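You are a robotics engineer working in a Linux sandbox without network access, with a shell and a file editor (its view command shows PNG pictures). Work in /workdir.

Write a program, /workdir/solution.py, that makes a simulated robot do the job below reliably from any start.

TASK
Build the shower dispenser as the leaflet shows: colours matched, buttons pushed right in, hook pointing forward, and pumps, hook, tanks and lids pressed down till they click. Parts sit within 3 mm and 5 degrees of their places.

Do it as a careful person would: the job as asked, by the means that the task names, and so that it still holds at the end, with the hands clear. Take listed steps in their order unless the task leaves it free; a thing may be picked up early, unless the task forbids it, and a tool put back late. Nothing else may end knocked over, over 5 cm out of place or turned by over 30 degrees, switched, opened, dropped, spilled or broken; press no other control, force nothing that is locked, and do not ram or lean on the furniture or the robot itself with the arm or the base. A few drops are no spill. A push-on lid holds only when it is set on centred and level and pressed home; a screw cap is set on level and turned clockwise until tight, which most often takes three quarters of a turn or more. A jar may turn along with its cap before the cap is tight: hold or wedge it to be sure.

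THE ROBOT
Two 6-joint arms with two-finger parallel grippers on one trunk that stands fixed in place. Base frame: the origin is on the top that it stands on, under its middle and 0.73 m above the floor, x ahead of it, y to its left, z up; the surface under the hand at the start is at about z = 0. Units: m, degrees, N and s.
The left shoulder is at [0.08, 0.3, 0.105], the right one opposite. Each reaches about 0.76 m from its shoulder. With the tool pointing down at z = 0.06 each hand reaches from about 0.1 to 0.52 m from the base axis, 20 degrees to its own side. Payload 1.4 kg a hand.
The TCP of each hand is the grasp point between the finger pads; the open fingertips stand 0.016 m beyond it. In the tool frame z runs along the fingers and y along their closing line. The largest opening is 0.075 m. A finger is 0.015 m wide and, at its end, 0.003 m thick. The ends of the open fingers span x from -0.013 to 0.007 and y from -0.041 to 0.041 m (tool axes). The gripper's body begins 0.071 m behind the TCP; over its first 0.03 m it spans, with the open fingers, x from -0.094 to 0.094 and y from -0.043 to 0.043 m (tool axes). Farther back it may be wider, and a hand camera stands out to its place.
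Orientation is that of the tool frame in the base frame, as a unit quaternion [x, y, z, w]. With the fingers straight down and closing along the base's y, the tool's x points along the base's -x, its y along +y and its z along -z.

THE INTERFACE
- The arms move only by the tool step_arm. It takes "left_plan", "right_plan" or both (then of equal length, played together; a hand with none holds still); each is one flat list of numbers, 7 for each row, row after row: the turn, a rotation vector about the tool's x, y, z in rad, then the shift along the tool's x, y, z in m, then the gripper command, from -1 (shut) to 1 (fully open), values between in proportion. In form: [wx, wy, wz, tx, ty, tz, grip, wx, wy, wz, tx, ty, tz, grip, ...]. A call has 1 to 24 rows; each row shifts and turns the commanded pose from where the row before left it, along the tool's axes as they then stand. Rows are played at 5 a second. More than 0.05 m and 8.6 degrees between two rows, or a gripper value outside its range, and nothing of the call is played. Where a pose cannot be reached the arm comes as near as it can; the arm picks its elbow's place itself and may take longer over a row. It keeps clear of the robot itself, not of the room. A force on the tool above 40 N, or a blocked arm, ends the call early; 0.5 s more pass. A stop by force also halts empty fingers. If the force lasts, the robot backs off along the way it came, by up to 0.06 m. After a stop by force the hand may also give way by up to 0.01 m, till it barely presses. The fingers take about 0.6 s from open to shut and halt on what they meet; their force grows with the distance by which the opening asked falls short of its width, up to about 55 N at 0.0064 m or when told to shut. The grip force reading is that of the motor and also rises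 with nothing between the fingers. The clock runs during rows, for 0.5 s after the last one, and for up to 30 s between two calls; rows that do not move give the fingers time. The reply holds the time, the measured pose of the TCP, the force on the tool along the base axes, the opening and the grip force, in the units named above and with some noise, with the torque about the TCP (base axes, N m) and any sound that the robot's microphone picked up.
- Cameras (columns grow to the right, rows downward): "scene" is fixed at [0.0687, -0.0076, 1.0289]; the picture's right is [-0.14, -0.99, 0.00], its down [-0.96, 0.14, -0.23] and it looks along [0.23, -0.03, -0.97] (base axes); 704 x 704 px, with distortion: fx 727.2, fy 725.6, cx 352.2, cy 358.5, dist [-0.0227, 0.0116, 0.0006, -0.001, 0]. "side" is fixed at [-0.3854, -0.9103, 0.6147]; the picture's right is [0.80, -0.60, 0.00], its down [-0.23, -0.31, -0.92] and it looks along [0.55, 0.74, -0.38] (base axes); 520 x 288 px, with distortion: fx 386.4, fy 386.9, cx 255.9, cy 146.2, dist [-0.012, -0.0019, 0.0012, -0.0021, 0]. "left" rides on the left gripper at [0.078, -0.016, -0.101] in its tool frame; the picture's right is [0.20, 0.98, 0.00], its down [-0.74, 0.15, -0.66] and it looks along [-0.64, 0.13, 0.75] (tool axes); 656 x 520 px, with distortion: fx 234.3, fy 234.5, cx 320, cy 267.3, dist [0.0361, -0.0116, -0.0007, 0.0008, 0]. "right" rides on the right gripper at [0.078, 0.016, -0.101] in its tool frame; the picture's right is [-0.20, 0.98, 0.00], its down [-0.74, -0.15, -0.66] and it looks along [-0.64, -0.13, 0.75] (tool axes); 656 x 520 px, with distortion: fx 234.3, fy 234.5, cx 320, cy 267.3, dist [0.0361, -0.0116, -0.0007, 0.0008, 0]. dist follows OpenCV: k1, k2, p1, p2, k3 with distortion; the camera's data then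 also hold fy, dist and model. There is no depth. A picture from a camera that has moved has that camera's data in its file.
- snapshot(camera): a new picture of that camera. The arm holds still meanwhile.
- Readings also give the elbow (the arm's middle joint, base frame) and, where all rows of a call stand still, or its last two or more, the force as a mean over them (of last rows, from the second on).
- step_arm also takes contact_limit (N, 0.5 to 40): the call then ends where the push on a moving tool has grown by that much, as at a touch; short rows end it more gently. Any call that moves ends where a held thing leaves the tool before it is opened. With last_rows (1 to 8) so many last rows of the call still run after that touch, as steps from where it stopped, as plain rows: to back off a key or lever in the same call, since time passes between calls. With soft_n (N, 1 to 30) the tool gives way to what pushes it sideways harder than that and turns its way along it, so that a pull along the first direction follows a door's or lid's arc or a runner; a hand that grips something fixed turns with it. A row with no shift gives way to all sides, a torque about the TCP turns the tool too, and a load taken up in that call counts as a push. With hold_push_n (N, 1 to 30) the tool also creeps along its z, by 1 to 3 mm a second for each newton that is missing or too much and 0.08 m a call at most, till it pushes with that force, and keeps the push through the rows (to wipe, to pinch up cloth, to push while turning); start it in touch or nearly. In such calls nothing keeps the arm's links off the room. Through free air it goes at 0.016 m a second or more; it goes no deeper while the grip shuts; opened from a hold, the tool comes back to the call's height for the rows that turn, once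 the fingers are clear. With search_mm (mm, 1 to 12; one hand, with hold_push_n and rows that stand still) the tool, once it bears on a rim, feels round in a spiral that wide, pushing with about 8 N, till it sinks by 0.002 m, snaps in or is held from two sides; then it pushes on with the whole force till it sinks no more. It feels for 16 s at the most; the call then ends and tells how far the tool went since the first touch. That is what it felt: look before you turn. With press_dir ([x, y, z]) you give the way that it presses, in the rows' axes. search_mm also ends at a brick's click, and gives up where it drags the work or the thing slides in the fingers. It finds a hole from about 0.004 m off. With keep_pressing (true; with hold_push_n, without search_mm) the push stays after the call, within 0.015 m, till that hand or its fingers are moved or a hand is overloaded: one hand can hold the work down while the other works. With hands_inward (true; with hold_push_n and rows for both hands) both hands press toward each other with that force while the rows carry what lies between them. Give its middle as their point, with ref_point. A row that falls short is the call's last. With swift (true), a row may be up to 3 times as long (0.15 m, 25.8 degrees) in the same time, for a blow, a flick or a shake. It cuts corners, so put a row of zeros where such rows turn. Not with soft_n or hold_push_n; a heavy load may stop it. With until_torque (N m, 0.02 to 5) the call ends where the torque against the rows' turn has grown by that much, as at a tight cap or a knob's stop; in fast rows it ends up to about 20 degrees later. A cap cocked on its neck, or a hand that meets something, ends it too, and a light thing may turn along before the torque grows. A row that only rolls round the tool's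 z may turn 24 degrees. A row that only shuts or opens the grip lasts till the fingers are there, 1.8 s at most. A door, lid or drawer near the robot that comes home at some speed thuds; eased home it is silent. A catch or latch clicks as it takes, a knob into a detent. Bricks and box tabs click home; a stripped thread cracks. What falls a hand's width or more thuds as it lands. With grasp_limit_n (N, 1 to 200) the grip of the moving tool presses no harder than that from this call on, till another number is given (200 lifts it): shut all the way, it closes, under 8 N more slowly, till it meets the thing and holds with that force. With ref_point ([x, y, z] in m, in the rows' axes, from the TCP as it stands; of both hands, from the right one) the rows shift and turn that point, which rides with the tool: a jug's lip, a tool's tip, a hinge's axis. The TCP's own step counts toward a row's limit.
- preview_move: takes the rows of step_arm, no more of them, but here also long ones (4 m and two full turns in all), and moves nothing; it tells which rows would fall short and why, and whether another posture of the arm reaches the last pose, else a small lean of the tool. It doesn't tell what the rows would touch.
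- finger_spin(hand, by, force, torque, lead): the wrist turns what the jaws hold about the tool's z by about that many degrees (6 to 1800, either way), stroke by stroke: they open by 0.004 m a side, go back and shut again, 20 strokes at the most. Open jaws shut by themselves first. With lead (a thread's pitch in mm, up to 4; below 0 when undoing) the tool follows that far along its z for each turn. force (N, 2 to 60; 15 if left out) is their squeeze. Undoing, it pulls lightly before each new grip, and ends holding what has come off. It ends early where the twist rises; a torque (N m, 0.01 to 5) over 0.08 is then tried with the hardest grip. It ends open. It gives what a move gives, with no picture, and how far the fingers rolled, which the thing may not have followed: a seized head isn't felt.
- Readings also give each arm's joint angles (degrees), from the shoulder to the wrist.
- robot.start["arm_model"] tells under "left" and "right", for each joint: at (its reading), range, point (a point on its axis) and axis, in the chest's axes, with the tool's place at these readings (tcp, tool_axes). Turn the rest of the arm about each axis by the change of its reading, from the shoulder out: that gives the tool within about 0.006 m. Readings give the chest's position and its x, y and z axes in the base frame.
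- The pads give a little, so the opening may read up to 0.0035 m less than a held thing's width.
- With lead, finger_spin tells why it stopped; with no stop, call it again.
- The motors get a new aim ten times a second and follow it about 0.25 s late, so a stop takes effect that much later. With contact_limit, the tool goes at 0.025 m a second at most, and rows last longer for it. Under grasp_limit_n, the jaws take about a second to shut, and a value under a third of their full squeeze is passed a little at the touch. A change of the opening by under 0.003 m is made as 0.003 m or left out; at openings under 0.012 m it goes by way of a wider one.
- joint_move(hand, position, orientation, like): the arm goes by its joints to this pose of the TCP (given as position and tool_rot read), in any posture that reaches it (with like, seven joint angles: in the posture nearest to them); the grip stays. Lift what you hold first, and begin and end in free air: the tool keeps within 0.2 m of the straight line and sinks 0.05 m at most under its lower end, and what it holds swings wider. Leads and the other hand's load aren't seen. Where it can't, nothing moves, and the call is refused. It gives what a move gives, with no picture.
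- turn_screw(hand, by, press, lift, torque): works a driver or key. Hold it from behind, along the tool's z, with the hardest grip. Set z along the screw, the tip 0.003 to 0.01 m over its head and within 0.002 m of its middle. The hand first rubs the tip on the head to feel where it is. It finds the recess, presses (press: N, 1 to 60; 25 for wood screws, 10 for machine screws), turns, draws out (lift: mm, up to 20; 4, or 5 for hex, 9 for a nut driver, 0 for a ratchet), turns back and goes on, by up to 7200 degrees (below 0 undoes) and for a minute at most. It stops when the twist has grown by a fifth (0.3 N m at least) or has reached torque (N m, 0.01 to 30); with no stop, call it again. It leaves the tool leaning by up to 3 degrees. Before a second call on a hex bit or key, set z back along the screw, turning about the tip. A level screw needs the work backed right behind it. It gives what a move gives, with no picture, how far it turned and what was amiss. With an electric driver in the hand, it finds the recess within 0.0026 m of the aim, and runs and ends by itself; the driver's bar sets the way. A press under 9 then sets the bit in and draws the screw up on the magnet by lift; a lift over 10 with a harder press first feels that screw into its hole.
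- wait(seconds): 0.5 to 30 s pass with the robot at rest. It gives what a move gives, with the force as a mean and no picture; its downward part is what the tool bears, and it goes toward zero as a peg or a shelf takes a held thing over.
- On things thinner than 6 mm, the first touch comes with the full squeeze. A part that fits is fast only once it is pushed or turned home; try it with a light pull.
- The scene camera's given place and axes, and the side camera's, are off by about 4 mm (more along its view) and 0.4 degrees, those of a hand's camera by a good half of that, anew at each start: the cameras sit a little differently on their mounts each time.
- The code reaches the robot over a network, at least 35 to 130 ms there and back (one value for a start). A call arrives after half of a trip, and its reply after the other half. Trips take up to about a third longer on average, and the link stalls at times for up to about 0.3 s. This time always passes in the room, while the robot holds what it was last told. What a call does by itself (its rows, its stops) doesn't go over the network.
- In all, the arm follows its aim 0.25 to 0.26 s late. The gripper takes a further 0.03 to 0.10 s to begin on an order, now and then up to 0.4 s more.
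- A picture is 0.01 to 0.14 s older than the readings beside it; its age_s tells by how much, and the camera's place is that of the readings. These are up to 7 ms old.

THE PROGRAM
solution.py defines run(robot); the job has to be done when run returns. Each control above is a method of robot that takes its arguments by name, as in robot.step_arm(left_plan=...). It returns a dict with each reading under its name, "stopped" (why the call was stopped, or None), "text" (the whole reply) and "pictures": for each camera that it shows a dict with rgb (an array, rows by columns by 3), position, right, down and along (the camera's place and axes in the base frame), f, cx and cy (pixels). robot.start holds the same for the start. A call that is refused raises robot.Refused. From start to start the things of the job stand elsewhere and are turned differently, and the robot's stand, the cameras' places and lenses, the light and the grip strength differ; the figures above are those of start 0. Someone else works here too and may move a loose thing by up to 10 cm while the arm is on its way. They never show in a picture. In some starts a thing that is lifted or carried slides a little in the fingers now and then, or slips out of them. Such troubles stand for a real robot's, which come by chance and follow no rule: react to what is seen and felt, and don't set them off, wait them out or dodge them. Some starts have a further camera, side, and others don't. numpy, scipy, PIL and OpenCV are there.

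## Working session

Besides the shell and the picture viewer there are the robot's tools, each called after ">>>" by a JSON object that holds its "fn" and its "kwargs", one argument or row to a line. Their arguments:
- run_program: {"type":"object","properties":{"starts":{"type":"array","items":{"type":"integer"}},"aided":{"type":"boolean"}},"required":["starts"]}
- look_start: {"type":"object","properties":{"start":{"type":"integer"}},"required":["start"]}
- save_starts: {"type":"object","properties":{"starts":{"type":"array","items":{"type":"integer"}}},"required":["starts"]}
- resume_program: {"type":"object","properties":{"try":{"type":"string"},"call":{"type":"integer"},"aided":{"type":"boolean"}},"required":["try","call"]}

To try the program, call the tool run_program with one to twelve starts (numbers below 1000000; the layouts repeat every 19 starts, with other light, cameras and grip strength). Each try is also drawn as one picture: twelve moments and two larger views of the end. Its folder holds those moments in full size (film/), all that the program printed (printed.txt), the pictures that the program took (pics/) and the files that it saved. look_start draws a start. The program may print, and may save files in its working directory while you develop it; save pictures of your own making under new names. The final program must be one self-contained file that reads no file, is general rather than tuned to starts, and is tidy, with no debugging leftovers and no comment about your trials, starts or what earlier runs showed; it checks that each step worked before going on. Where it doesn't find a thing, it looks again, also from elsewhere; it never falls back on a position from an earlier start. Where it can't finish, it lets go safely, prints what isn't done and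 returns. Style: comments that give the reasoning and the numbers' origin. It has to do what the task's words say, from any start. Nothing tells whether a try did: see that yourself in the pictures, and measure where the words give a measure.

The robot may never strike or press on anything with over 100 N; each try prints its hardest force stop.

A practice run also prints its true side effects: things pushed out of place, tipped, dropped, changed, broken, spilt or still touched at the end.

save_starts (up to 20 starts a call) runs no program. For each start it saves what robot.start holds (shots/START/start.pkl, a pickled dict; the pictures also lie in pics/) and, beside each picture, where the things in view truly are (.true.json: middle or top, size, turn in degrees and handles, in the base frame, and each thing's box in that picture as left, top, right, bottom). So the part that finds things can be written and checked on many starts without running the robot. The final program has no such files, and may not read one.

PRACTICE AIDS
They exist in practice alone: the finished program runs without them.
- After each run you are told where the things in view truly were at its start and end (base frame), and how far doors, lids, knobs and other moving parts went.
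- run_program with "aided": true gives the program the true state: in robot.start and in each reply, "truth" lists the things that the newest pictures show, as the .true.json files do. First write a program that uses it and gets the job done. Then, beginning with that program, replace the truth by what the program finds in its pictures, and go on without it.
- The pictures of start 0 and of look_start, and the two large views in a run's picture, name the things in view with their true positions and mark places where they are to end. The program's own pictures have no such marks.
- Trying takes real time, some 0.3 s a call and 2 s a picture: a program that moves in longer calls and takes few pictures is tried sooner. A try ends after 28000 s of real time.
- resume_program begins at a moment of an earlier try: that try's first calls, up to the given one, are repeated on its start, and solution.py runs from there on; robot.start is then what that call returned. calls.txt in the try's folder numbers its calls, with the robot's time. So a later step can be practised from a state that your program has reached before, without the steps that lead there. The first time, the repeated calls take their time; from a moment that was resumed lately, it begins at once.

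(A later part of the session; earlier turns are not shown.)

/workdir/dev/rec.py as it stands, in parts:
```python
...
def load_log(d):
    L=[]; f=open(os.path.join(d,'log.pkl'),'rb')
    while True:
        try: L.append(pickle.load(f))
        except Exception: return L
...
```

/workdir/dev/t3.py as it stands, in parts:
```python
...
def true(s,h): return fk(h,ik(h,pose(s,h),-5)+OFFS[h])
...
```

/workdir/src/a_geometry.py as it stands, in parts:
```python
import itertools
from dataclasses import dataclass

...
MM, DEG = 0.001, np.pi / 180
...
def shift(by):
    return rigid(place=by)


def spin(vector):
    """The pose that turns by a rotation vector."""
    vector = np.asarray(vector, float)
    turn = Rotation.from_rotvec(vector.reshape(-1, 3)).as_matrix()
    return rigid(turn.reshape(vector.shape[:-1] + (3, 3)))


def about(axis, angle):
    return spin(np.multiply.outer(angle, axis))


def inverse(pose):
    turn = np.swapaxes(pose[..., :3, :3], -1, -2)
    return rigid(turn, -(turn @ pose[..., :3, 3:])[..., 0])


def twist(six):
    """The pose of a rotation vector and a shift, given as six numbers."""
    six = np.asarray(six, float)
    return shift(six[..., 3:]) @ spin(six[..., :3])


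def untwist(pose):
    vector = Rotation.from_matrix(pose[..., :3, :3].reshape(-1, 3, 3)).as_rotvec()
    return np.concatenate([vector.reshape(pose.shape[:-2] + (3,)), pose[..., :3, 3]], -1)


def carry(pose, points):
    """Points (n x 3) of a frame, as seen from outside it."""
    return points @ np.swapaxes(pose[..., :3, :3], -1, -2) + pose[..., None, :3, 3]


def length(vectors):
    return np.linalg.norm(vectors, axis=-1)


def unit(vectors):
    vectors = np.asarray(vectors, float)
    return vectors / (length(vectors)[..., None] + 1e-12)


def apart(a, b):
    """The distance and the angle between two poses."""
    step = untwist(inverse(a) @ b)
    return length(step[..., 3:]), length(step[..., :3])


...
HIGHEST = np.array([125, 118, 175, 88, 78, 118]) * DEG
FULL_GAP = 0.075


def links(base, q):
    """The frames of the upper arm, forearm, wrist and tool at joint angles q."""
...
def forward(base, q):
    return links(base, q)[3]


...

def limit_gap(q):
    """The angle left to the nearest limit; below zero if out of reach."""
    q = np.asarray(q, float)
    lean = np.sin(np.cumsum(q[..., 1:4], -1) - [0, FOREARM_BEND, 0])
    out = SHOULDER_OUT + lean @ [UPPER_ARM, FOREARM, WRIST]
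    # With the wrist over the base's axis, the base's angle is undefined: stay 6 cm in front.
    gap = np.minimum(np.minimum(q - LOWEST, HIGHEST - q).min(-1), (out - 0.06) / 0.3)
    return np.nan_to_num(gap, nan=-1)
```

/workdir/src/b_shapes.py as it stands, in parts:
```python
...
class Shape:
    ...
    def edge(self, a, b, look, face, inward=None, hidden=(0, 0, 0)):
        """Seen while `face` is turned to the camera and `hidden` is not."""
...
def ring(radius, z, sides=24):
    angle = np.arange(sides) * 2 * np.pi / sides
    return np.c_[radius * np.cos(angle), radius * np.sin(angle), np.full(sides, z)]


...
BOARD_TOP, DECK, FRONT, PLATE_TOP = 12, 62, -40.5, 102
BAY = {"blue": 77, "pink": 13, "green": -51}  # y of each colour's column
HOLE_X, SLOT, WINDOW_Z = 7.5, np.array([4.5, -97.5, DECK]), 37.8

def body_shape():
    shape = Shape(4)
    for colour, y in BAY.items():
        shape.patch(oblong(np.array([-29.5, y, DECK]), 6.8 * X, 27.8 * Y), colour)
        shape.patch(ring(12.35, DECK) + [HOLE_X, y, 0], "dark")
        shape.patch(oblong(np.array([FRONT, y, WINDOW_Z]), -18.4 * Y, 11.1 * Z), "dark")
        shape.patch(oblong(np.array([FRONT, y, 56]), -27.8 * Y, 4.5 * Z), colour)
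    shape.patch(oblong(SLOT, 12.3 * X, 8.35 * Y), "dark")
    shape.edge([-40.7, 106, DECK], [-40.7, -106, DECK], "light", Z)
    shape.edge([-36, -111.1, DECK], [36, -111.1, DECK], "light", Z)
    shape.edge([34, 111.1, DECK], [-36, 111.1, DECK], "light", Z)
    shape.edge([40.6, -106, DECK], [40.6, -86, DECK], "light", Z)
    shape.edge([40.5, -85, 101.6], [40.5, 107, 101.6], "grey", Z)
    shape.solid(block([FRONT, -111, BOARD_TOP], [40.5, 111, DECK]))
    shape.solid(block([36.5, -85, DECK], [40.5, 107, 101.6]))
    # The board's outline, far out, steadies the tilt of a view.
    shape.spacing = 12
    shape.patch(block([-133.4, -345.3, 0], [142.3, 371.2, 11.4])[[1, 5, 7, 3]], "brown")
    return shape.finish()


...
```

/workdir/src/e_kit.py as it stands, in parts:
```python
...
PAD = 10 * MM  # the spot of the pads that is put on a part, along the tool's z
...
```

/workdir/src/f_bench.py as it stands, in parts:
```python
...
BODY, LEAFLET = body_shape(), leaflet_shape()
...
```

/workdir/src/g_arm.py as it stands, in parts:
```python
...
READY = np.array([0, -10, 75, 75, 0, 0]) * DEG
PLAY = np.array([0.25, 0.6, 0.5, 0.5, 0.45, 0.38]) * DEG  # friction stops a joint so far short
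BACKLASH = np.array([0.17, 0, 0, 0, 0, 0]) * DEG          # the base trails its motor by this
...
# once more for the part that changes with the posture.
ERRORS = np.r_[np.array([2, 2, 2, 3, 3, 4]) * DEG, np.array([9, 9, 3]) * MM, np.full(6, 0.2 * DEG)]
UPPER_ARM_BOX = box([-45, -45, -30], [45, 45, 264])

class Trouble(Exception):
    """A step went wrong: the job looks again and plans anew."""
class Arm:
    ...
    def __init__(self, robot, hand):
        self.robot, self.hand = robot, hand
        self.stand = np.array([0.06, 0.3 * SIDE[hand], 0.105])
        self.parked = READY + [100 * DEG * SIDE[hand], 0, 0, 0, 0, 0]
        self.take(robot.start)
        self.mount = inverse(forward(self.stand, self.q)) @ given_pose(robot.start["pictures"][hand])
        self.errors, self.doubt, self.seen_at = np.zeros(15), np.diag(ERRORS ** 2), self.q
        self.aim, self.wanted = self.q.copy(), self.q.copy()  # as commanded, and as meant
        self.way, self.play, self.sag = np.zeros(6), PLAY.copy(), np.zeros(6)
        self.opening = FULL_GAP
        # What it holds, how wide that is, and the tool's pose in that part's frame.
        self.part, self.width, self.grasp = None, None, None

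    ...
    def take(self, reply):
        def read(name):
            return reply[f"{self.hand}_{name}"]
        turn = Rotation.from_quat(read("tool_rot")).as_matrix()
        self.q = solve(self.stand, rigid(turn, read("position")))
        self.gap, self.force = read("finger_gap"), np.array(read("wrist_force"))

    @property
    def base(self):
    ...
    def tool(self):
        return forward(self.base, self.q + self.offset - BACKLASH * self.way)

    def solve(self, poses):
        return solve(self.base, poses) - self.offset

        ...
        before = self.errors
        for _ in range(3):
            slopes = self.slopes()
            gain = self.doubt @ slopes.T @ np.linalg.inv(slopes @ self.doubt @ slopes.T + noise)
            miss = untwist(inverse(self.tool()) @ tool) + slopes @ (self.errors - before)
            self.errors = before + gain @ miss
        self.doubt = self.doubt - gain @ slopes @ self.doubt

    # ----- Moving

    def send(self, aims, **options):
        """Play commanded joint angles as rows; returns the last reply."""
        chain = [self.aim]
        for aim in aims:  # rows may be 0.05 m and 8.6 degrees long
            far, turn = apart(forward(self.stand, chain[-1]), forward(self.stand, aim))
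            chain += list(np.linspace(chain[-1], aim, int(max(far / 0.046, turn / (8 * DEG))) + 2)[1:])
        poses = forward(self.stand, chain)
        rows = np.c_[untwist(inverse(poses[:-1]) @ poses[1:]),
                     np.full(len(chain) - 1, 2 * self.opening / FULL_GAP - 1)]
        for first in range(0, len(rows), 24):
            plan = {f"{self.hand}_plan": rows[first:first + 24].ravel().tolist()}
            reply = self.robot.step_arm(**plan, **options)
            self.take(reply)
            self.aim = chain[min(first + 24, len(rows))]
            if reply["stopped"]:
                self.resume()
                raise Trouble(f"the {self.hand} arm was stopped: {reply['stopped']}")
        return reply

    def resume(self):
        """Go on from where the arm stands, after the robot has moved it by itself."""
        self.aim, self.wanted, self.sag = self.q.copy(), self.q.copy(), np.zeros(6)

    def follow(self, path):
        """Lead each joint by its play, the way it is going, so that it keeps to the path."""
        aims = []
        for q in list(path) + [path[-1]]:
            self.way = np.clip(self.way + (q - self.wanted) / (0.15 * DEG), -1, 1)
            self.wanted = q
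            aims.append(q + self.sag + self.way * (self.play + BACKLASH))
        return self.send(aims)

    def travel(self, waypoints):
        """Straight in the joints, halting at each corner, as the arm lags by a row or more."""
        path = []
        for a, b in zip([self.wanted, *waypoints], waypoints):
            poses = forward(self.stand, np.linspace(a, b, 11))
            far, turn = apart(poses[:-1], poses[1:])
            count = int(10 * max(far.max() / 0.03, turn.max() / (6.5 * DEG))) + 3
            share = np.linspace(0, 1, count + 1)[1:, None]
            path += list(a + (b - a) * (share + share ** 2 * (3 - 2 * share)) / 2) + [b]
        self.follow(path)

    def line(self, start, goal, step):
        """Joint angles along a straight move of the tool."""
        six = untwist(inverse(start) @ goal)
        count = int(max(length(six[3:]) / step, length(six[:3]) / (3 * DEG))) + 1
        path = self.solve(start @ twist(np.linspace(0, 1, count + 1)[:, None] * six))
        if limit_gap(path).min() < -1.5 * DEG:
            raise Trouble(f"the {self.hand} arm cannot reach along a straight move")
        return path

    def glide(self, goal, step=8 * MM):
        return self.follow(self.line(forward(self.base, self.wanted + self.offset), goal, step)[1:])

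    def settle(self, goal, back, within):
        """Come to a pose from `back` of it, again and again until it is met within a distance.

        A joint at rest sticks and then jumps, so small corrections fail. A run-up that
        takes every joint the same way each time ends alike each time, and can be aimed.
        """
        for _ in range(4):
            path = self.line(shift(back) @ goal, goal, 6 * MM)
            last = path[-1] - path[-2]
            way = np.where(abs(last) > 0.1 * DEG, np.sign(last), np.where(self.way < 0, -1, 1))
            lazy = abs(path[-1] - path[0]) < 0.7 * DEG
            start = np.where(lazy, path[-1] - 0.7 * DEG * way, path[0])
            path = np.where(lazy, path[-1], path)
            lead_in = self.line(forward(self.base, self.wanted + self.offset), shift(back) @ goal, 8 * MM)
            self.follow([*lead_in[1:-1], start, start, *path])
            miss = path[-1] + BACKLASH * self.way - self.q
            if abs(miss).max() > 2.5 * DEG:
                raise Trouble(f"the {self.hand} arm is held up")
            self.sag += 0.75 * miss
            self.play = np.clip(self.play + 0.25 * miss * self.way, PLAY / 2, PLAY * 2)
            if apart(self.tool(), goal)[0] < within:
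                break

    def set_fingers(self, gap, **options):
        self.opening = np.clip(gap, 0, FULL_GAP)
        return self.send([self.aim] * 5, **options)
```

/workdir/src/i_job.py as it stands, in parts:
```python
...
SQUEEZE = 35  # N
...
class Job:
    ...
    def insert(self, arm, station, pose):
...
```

View /workdir/v/a.png

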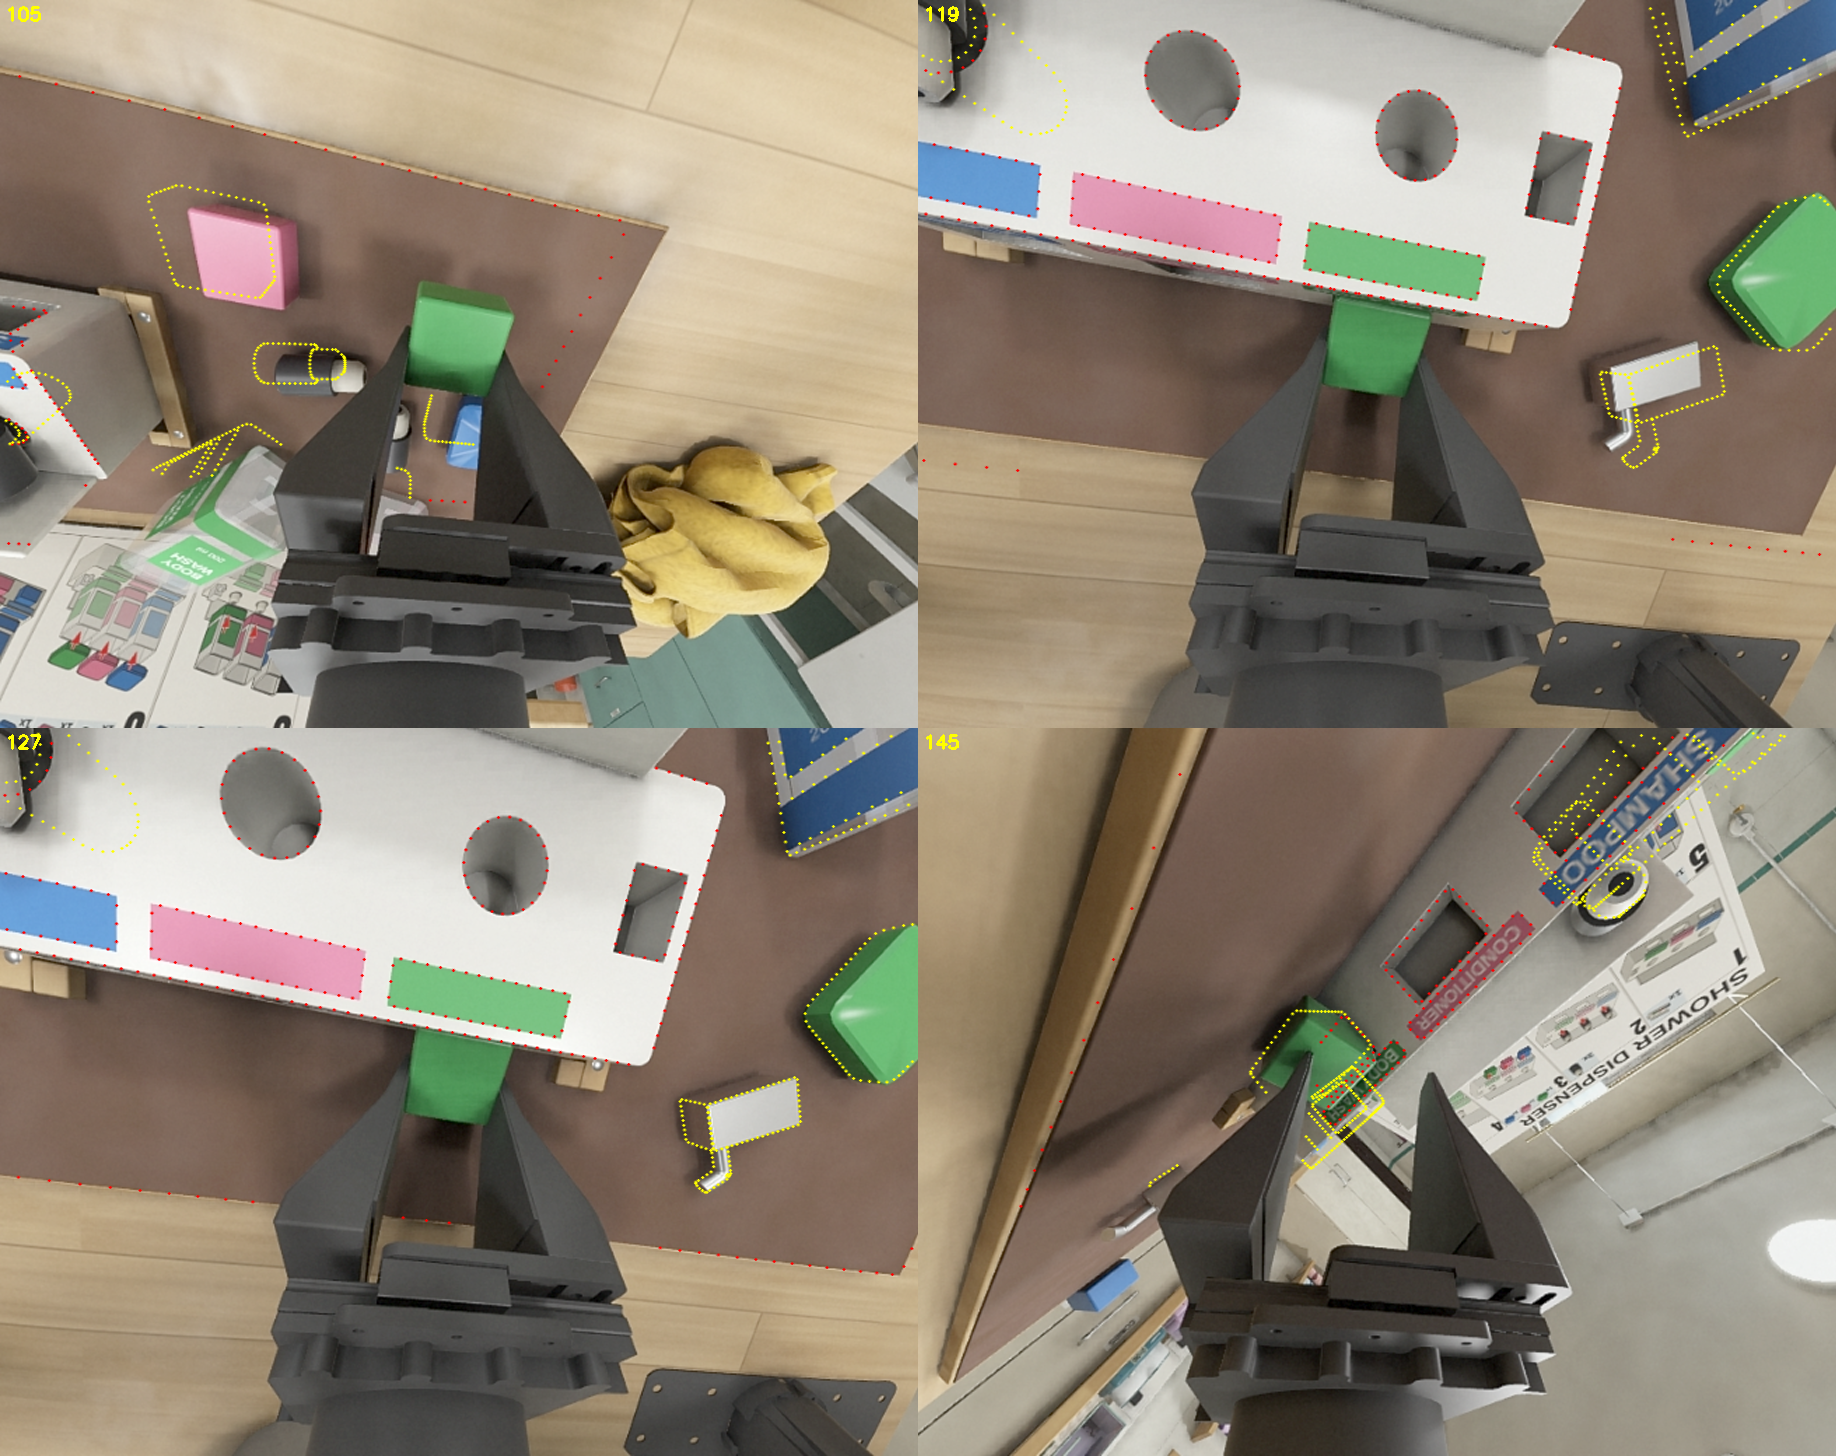

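```bash
cd /workdir
python3 - <<'E'
def sub(f,a,b):
    s=open(f).read(); assert s.count(a)==1,(f,a,s.count(a)); open(f,'w').write(s.replace(a,b))
f='src/b_shapes.py'
sub(f,'6.8 * X, 27.8 * Y), colour)','7 * X, 28 * Y), colour)')
sub(f,'ring(12.35, DECK)','ring(12.5, DECK)')
sub(f,'-18.4 * Y, 11.1 * Z), "dark")','-18.5 * Y, 11.5 * Z), "dark")')
sub(f,'np.array([FRONT, y, 56]), -27.8 * Y, 4.5 * Z)','np.array([FRONT, y, 55.8]), -28 * Y, 4.4 * Z)')
sub(f,'12.3 * X, 8.35 * Y','12.5 * X, 8.5 * Y')
sub(f,'DECK]), 37.8','DECK]), 38')
sub(f,'shape.edge([-40.7, 106, DECK], [-40.7, -106, DECK], "light", Z)','shape.edge([-40.6, 106, DECK], [-40.6, -106, DECK], "light", Z)')
f='src/a_geometry.py'
sub(f,'''def limit_gap(q):''','''def leads(q, point, force):
    """How far each joint's aim must lead for a point of the tool to push with a force."""
    moved = carry(forward(X, q[..., None, :] + 1e-5 * np.eye(7, 6)), point[None])[..., 0, :]
    return (moved[..., :6, :] - moved[..., 6:, :]) @ force / 1e-5 / STIFFNESS


def limit_gap(q):''')
sub(f,'''FULL_GAP = 0.075
''','''FULL_GAP = 0.075
STIFFNESS = np.array([80, 80, 80, 10, 10, 10])  # N m per radian: the force read against the lag
MOST_LEAD = 10 * DEG                            # with a larger lag the arm counts as blocked
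''')
sub(f,'''def apart(a, b):''','''def across(vector, axis):
    """The length of a vector's part at right angles to an axis."""
    return length(np.cross(vector, axis))


def angle(a, b):
    return np.arccos(np.clip((a * b).sum(-1), -1, 1))


def apart(a, b):''')
sub(f,'''def about(axis, angle):
    return spin(np.multiply.outer(angle, axis))''','''def about(axis, radians):
    return spin(np.multiply.outer(radians, axis))''')

f='src/g_arm.py'
s=open(f).read()
i=s.index('    # ----- Moving')
s=s[:i]+'''    # ----- Moving

    def send(self, aims, **options):
        """Play commanded joint angles as rows."""
        chain = [self.aim]
        for aim in aims:  # rows may be 0.05 m and 8.6 degrees long
            far, turn = apart(forward(self.stand, chain[-1]), forward(self.stand, aim))
            chain += list(np.linspace(chain[-1], aim, int(max(far / 0.046, turn / (8 * DEG))) + 2)[1:])
        poses = forward(self.stand, chain)
        rows = np.c_[untwist(inverse(poses[:-1]) @ poses[1:]),
                     np.full(len(chain) - 1, 2 * self.opening / FULL_GAP - 1)]
        for first in range(0, len(rows), 24):
            plan = {f"{self.hand}_plan": rows[first:first + 24].ravel().tolist()}
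            reply = self.robot.step_arm(**plan, **options)
            self.take(reply)
            self.aim = chain[min(first + 24, len(rows))]
            if reply["stopped"] or "out of reach" in reply["text"]:
                self.rest()
                raise Trouble(f"the {self.hand} arm was stopped: {reply['stopped'] or 'out of reach'}")

    def rest(self):
        """Aim where the arm stands. Rows are relative, so only joint_move can make sure of that."""
        self.aim, self.wanted, self.sag = self.q.copy(), self.q.copy(), np.zeros(6)
        pose = forward(self.stand, self.q)
        with contextlib.suppress(self.robot.Refused):
            self.take(self.robot.joint_move(hand=self.hand, position=pose[:3, 3].tolist(),
                                            orientation=Rotation.from_matrix(pose[:3, :3]).as_quat().tolist()))

    def follow(self, path):
        """Lead each joint by its play, the way it is going, so that it keeps to the path."""
        aims = []
        for q in list(path) + [path[-1]]:
            self.way = np.clip(self.way + (q - self.wanted) / (0.15 * DEG), -1, 1)
            self.wanted = q
            aims.append(q + self.sag + self.way * (self.play + BACKLASH))
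        self.send(aims)

    def shortfall(self):
        """Of each joint after a move through free air, from which its play is learnt."""
        miss = self.wanted + BACKLASH * self.way - self.q
        if abs(miss).max() > 3 * DEG:
            raise Trouble(f"the {self.hand} arm is held up")
        self.play = np.clip(self.play + 0.12 * miss * self.way, PLAY / 2, PLAY * 2.5)
        return miss

    def travel(self, waypoints):
        """Straight in the joints, halting at each corner, as the arm lags by a row or more."""
        path, self.sag = [], np.zeros(6)
        for a, b in zip([self.wanted, *waypoints], waypoints):
            poses = forward(self.stand, np.linspace(a, b, 11))
            far, turn = apart(poses[:-1], poses[1:])
            count = int(10 * max(far.max() / 0.03, turn.max() / (6.5 * DEG))) + 3
            share = np.linspace(0, 1, count + 1)[1:, None]
            path += list(a + (b - a) * (share + share ** 2 * (3 - 2 * share)) / 2) + [b]
        self.follow(path)
        self.shortfall()

    def aimed(self):
        return forward(self.base, self.wanted + self.offset)

    def line(self, start, goal, step):
        """Joint angles along a straight move of the tool."""
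        six = untwist(inverse(start) @ goal)
        count = int(max(length(six[3:]) / step, length(six[:3]) / (3 * DEG))) + 1
        path = self.solve(start @ twist(np.linspace(0, 1, count + 1)[:, None] * six))
        if limit_gap(path).min() < -1.5 * DEG:
            raise Trouble(f"the {self.hand} arm cannot reach along a straight move")
        return path

    def glide(self, goal, step=8 * MM):
        self.follow(self.line(self.aimed(), goal, step)[1:])

    def aside(self, goal, axis, point):
        """By how much a point of the tool is beside its place, seen along an axis."""
        return across((carry(self.tool(), point[None]) - carry(goal, point[None]))[0], axis)

    def settle(self, goal, back, within, point=PAD * Z):
        """Come to a pose from `back` of it, again and again until a point is well in line.

        A joint at rest sticks and then jumps, so small corrections fail. A run-up that
        takes every joint the same way each time ends within some 0.7 mm, and can be aimed.
        """
        for tries in range(8):
            path = self.line(shift(back) @ goal, goal, 5 * MM)
            last = path[-1] - path[-2]
            way = np.where(abs(last) > 0.1 * DEG, np.sign(last), np.where(self.way < 0, -1, 1))
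            lazy = abs(path[-1] - path[0]) < 0.7 * DEG
            start = np.where(lazy, path[-1] - 0.7 * DEG * way, path[0])
            lead_in = self.line(self.aimed(), shift(back) @ goal, 8 * MM)
            self.follow([*lead_in[1:-1], start, start, *np.where(lazy, path[-1], path)])
            self.sag += self.shortfall() / (1.5 + tries / 2)
            if self.aside(goal, unit(back), point) < within * (1 + tries / 8):
                break

    def bear(self, goal, way, point, force):
        """Push with a point of the tool, from as far as it has got on its line to a goal.

        A command set deeper would bend the soft wrist and push sideways. Leading each
        joint by its share of the load keeps the tool straight and the force true.
        """
        reached = (self.tool()[:3, 3] - goal[:3, 3]) @ way
        self.wanted = self.line(self.aimed(), shift(way * (reached + MM)) @ goal, 1)[-1]
        lead = leads(self.wanted + self.offset, point, force)
        aim = self.wanted + self.sag + lead * min(1, MOST_LEAD / abs(lead).max())
        self.send([*np.linspace(self.aim, aim, 4)[1:], aim, aim])

    def ease(self):
        """Take the push off where the tool stands."""
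        self.wanted, self.sag = self.q.copy(), np.zeros(6)
        self.send(np.linspace(self.aim, self.wanted, 4)[1:])

    def set_fingers(self, gap):
        """With a limit, even one above their full force, the fingers shut gently."""
        self.opening = np.clip(gap, 0, FULL_GAP)
        self.send([self.aim] * (5 if gap else 8), grasp_limit_n=SQUEEZE)
'''
s=s.replace('''PLAY = np.array([0.25, 0.6, 0.5, 0.5, 0.45, 0.38])''','''PLAY = np.array([0.25, 0.6, 0.5, 0.6, 0.55, 0.38])''').replace('np.full(6, 0.2 * DEG)]','np.full(6, 0.25 * DEG)]')
s=s.replace('''UPPER_ARM_BOX = box''','''SQUEEZE = 60  # N; in a lighter grip the parts swivel at a touch
UPPER_ARM_BOX = box''')
s=s.replace('''        self.take(robot.start)
''','''        self.clicks = 0
        self.take(robot.start)
''').replace('''        self.gap, self.force = read("finger_gap"), np.array(read("wrist_force"))
''','''        self.gap, self.force = read("finger_gap"), np.array(read("wrist_force"))
        self.clicks += "click" in reply["text"]
''')
open(f,'w').write(s)
sub('src/a_geometry.py','import itertools\n','import contextlib\nimport itertools\n')
E
grep -n "angle" src/*.py | grep -v '"""' | grep -v '#' | cut -c1-170; python3 - <<'E'
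import sys; sys.path.insert(0,'/workdir/dev'); import rec
L=rec.load_log('/workdir/runs/011_start21')
for n,k,r in L:
    if 'out of reach' in r.get('text',''): print(list(r)); print(r['text']); break
E
```

```text
src/a_geometry.py:76:def angle(a, b):
src/b_shapes.py:62:    angle = np.arange(sides) * 2 * np.pi / sides
src/b_shapes.py:63:    return np.c_[radius * np.cos(angle), radius * np.sin(angle), np.full(sides, z)]
src/b_shapes.py:68:    angle = np.array([0, 30, 60, 90]) * DEG
src/b_shapes.py:72:                     for a in angle])
src/e_kit.py:38:            for angle in np.arange(0, 360, 10) * DEG:
src/e_kit.py:39:                grasp = shift(np.multiply(point, MM)) @ facing @ about(Y, angle) @ shift(-PAD * Z)
src/f_bench.py:102:                middle, size, angle = cv2.minAreaRect(points[:, :2].astype(np.float32))
src/f_bench.py:104:                self.clutter.append((shift([*middle, 0.03]) @ about(Z, angle * DEG),
['stopped', 'text', 'time', 'left_position', 'left_tool_rot', 'left_wrist_force', 'left_torque', 'left_finger_gap', 'left_grip_force', 'left_joint angles', 'left_elbow', 'right_position', 'right_tool_rot', 'right_wrist_force', 'right_torque', 'right_finger_gap', 'right_grip_force', 'right_joint angles', 'right_elbow', 'right hand out of reach, approached as far as the arm can', "right joints allow a turn about the tool's z of", 'chest position', 'chest axes', 'truth', 'pictures']
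time: 255.7
left_position: [0.008, 0.5886, 0.31]
left_tool_rot: [0.721, -0.604, -0.262, -0.216]
left_wrist_force: [1.1, 0.1, 0.2]
left_torque: [0.01, -0.04, 0.02]
left_finger_gap: 0.075
left_grip_force: 0.1
left_joint angles: [-100.1, -9.5, 0.0, 74.6, 75.2, 90.3, 0.0]
left_elbow: [0.0639, 0.2772, 0.365]
right_position: [0.2279, -0.0525, 0.0247]
right_tool_rot: [-0.361, 0.888, 0.089, 0.27]
right_wrist_force: [-0.8, 4.0, 16.7]
right_torque: [0.0, -0.11, -0.1]
right_finger_gap: 0.0
right_grip_force: 0.0
right_joint angles: [59.8, -7.4, 0.0, 138.5, 17.4, 100.4, 12.6]
right_elbow: [0.0532, -0.3121, 0.3669]
right hand out of reach, approached as far as the arm can: row 3 (row 3: the arm would meet the robot's body; short by 0.004 m and 1.0 degrees)
right joints allow a turn about the tool's z of: [110.0, -140.0]
chest position: [0.0002, 0.0, 0.1049]
chest axes: [[1.0, 0.0, 0.0001], [0.0, 1.0, 0.0], [-0.0001, 0.0, 1.0]]
```

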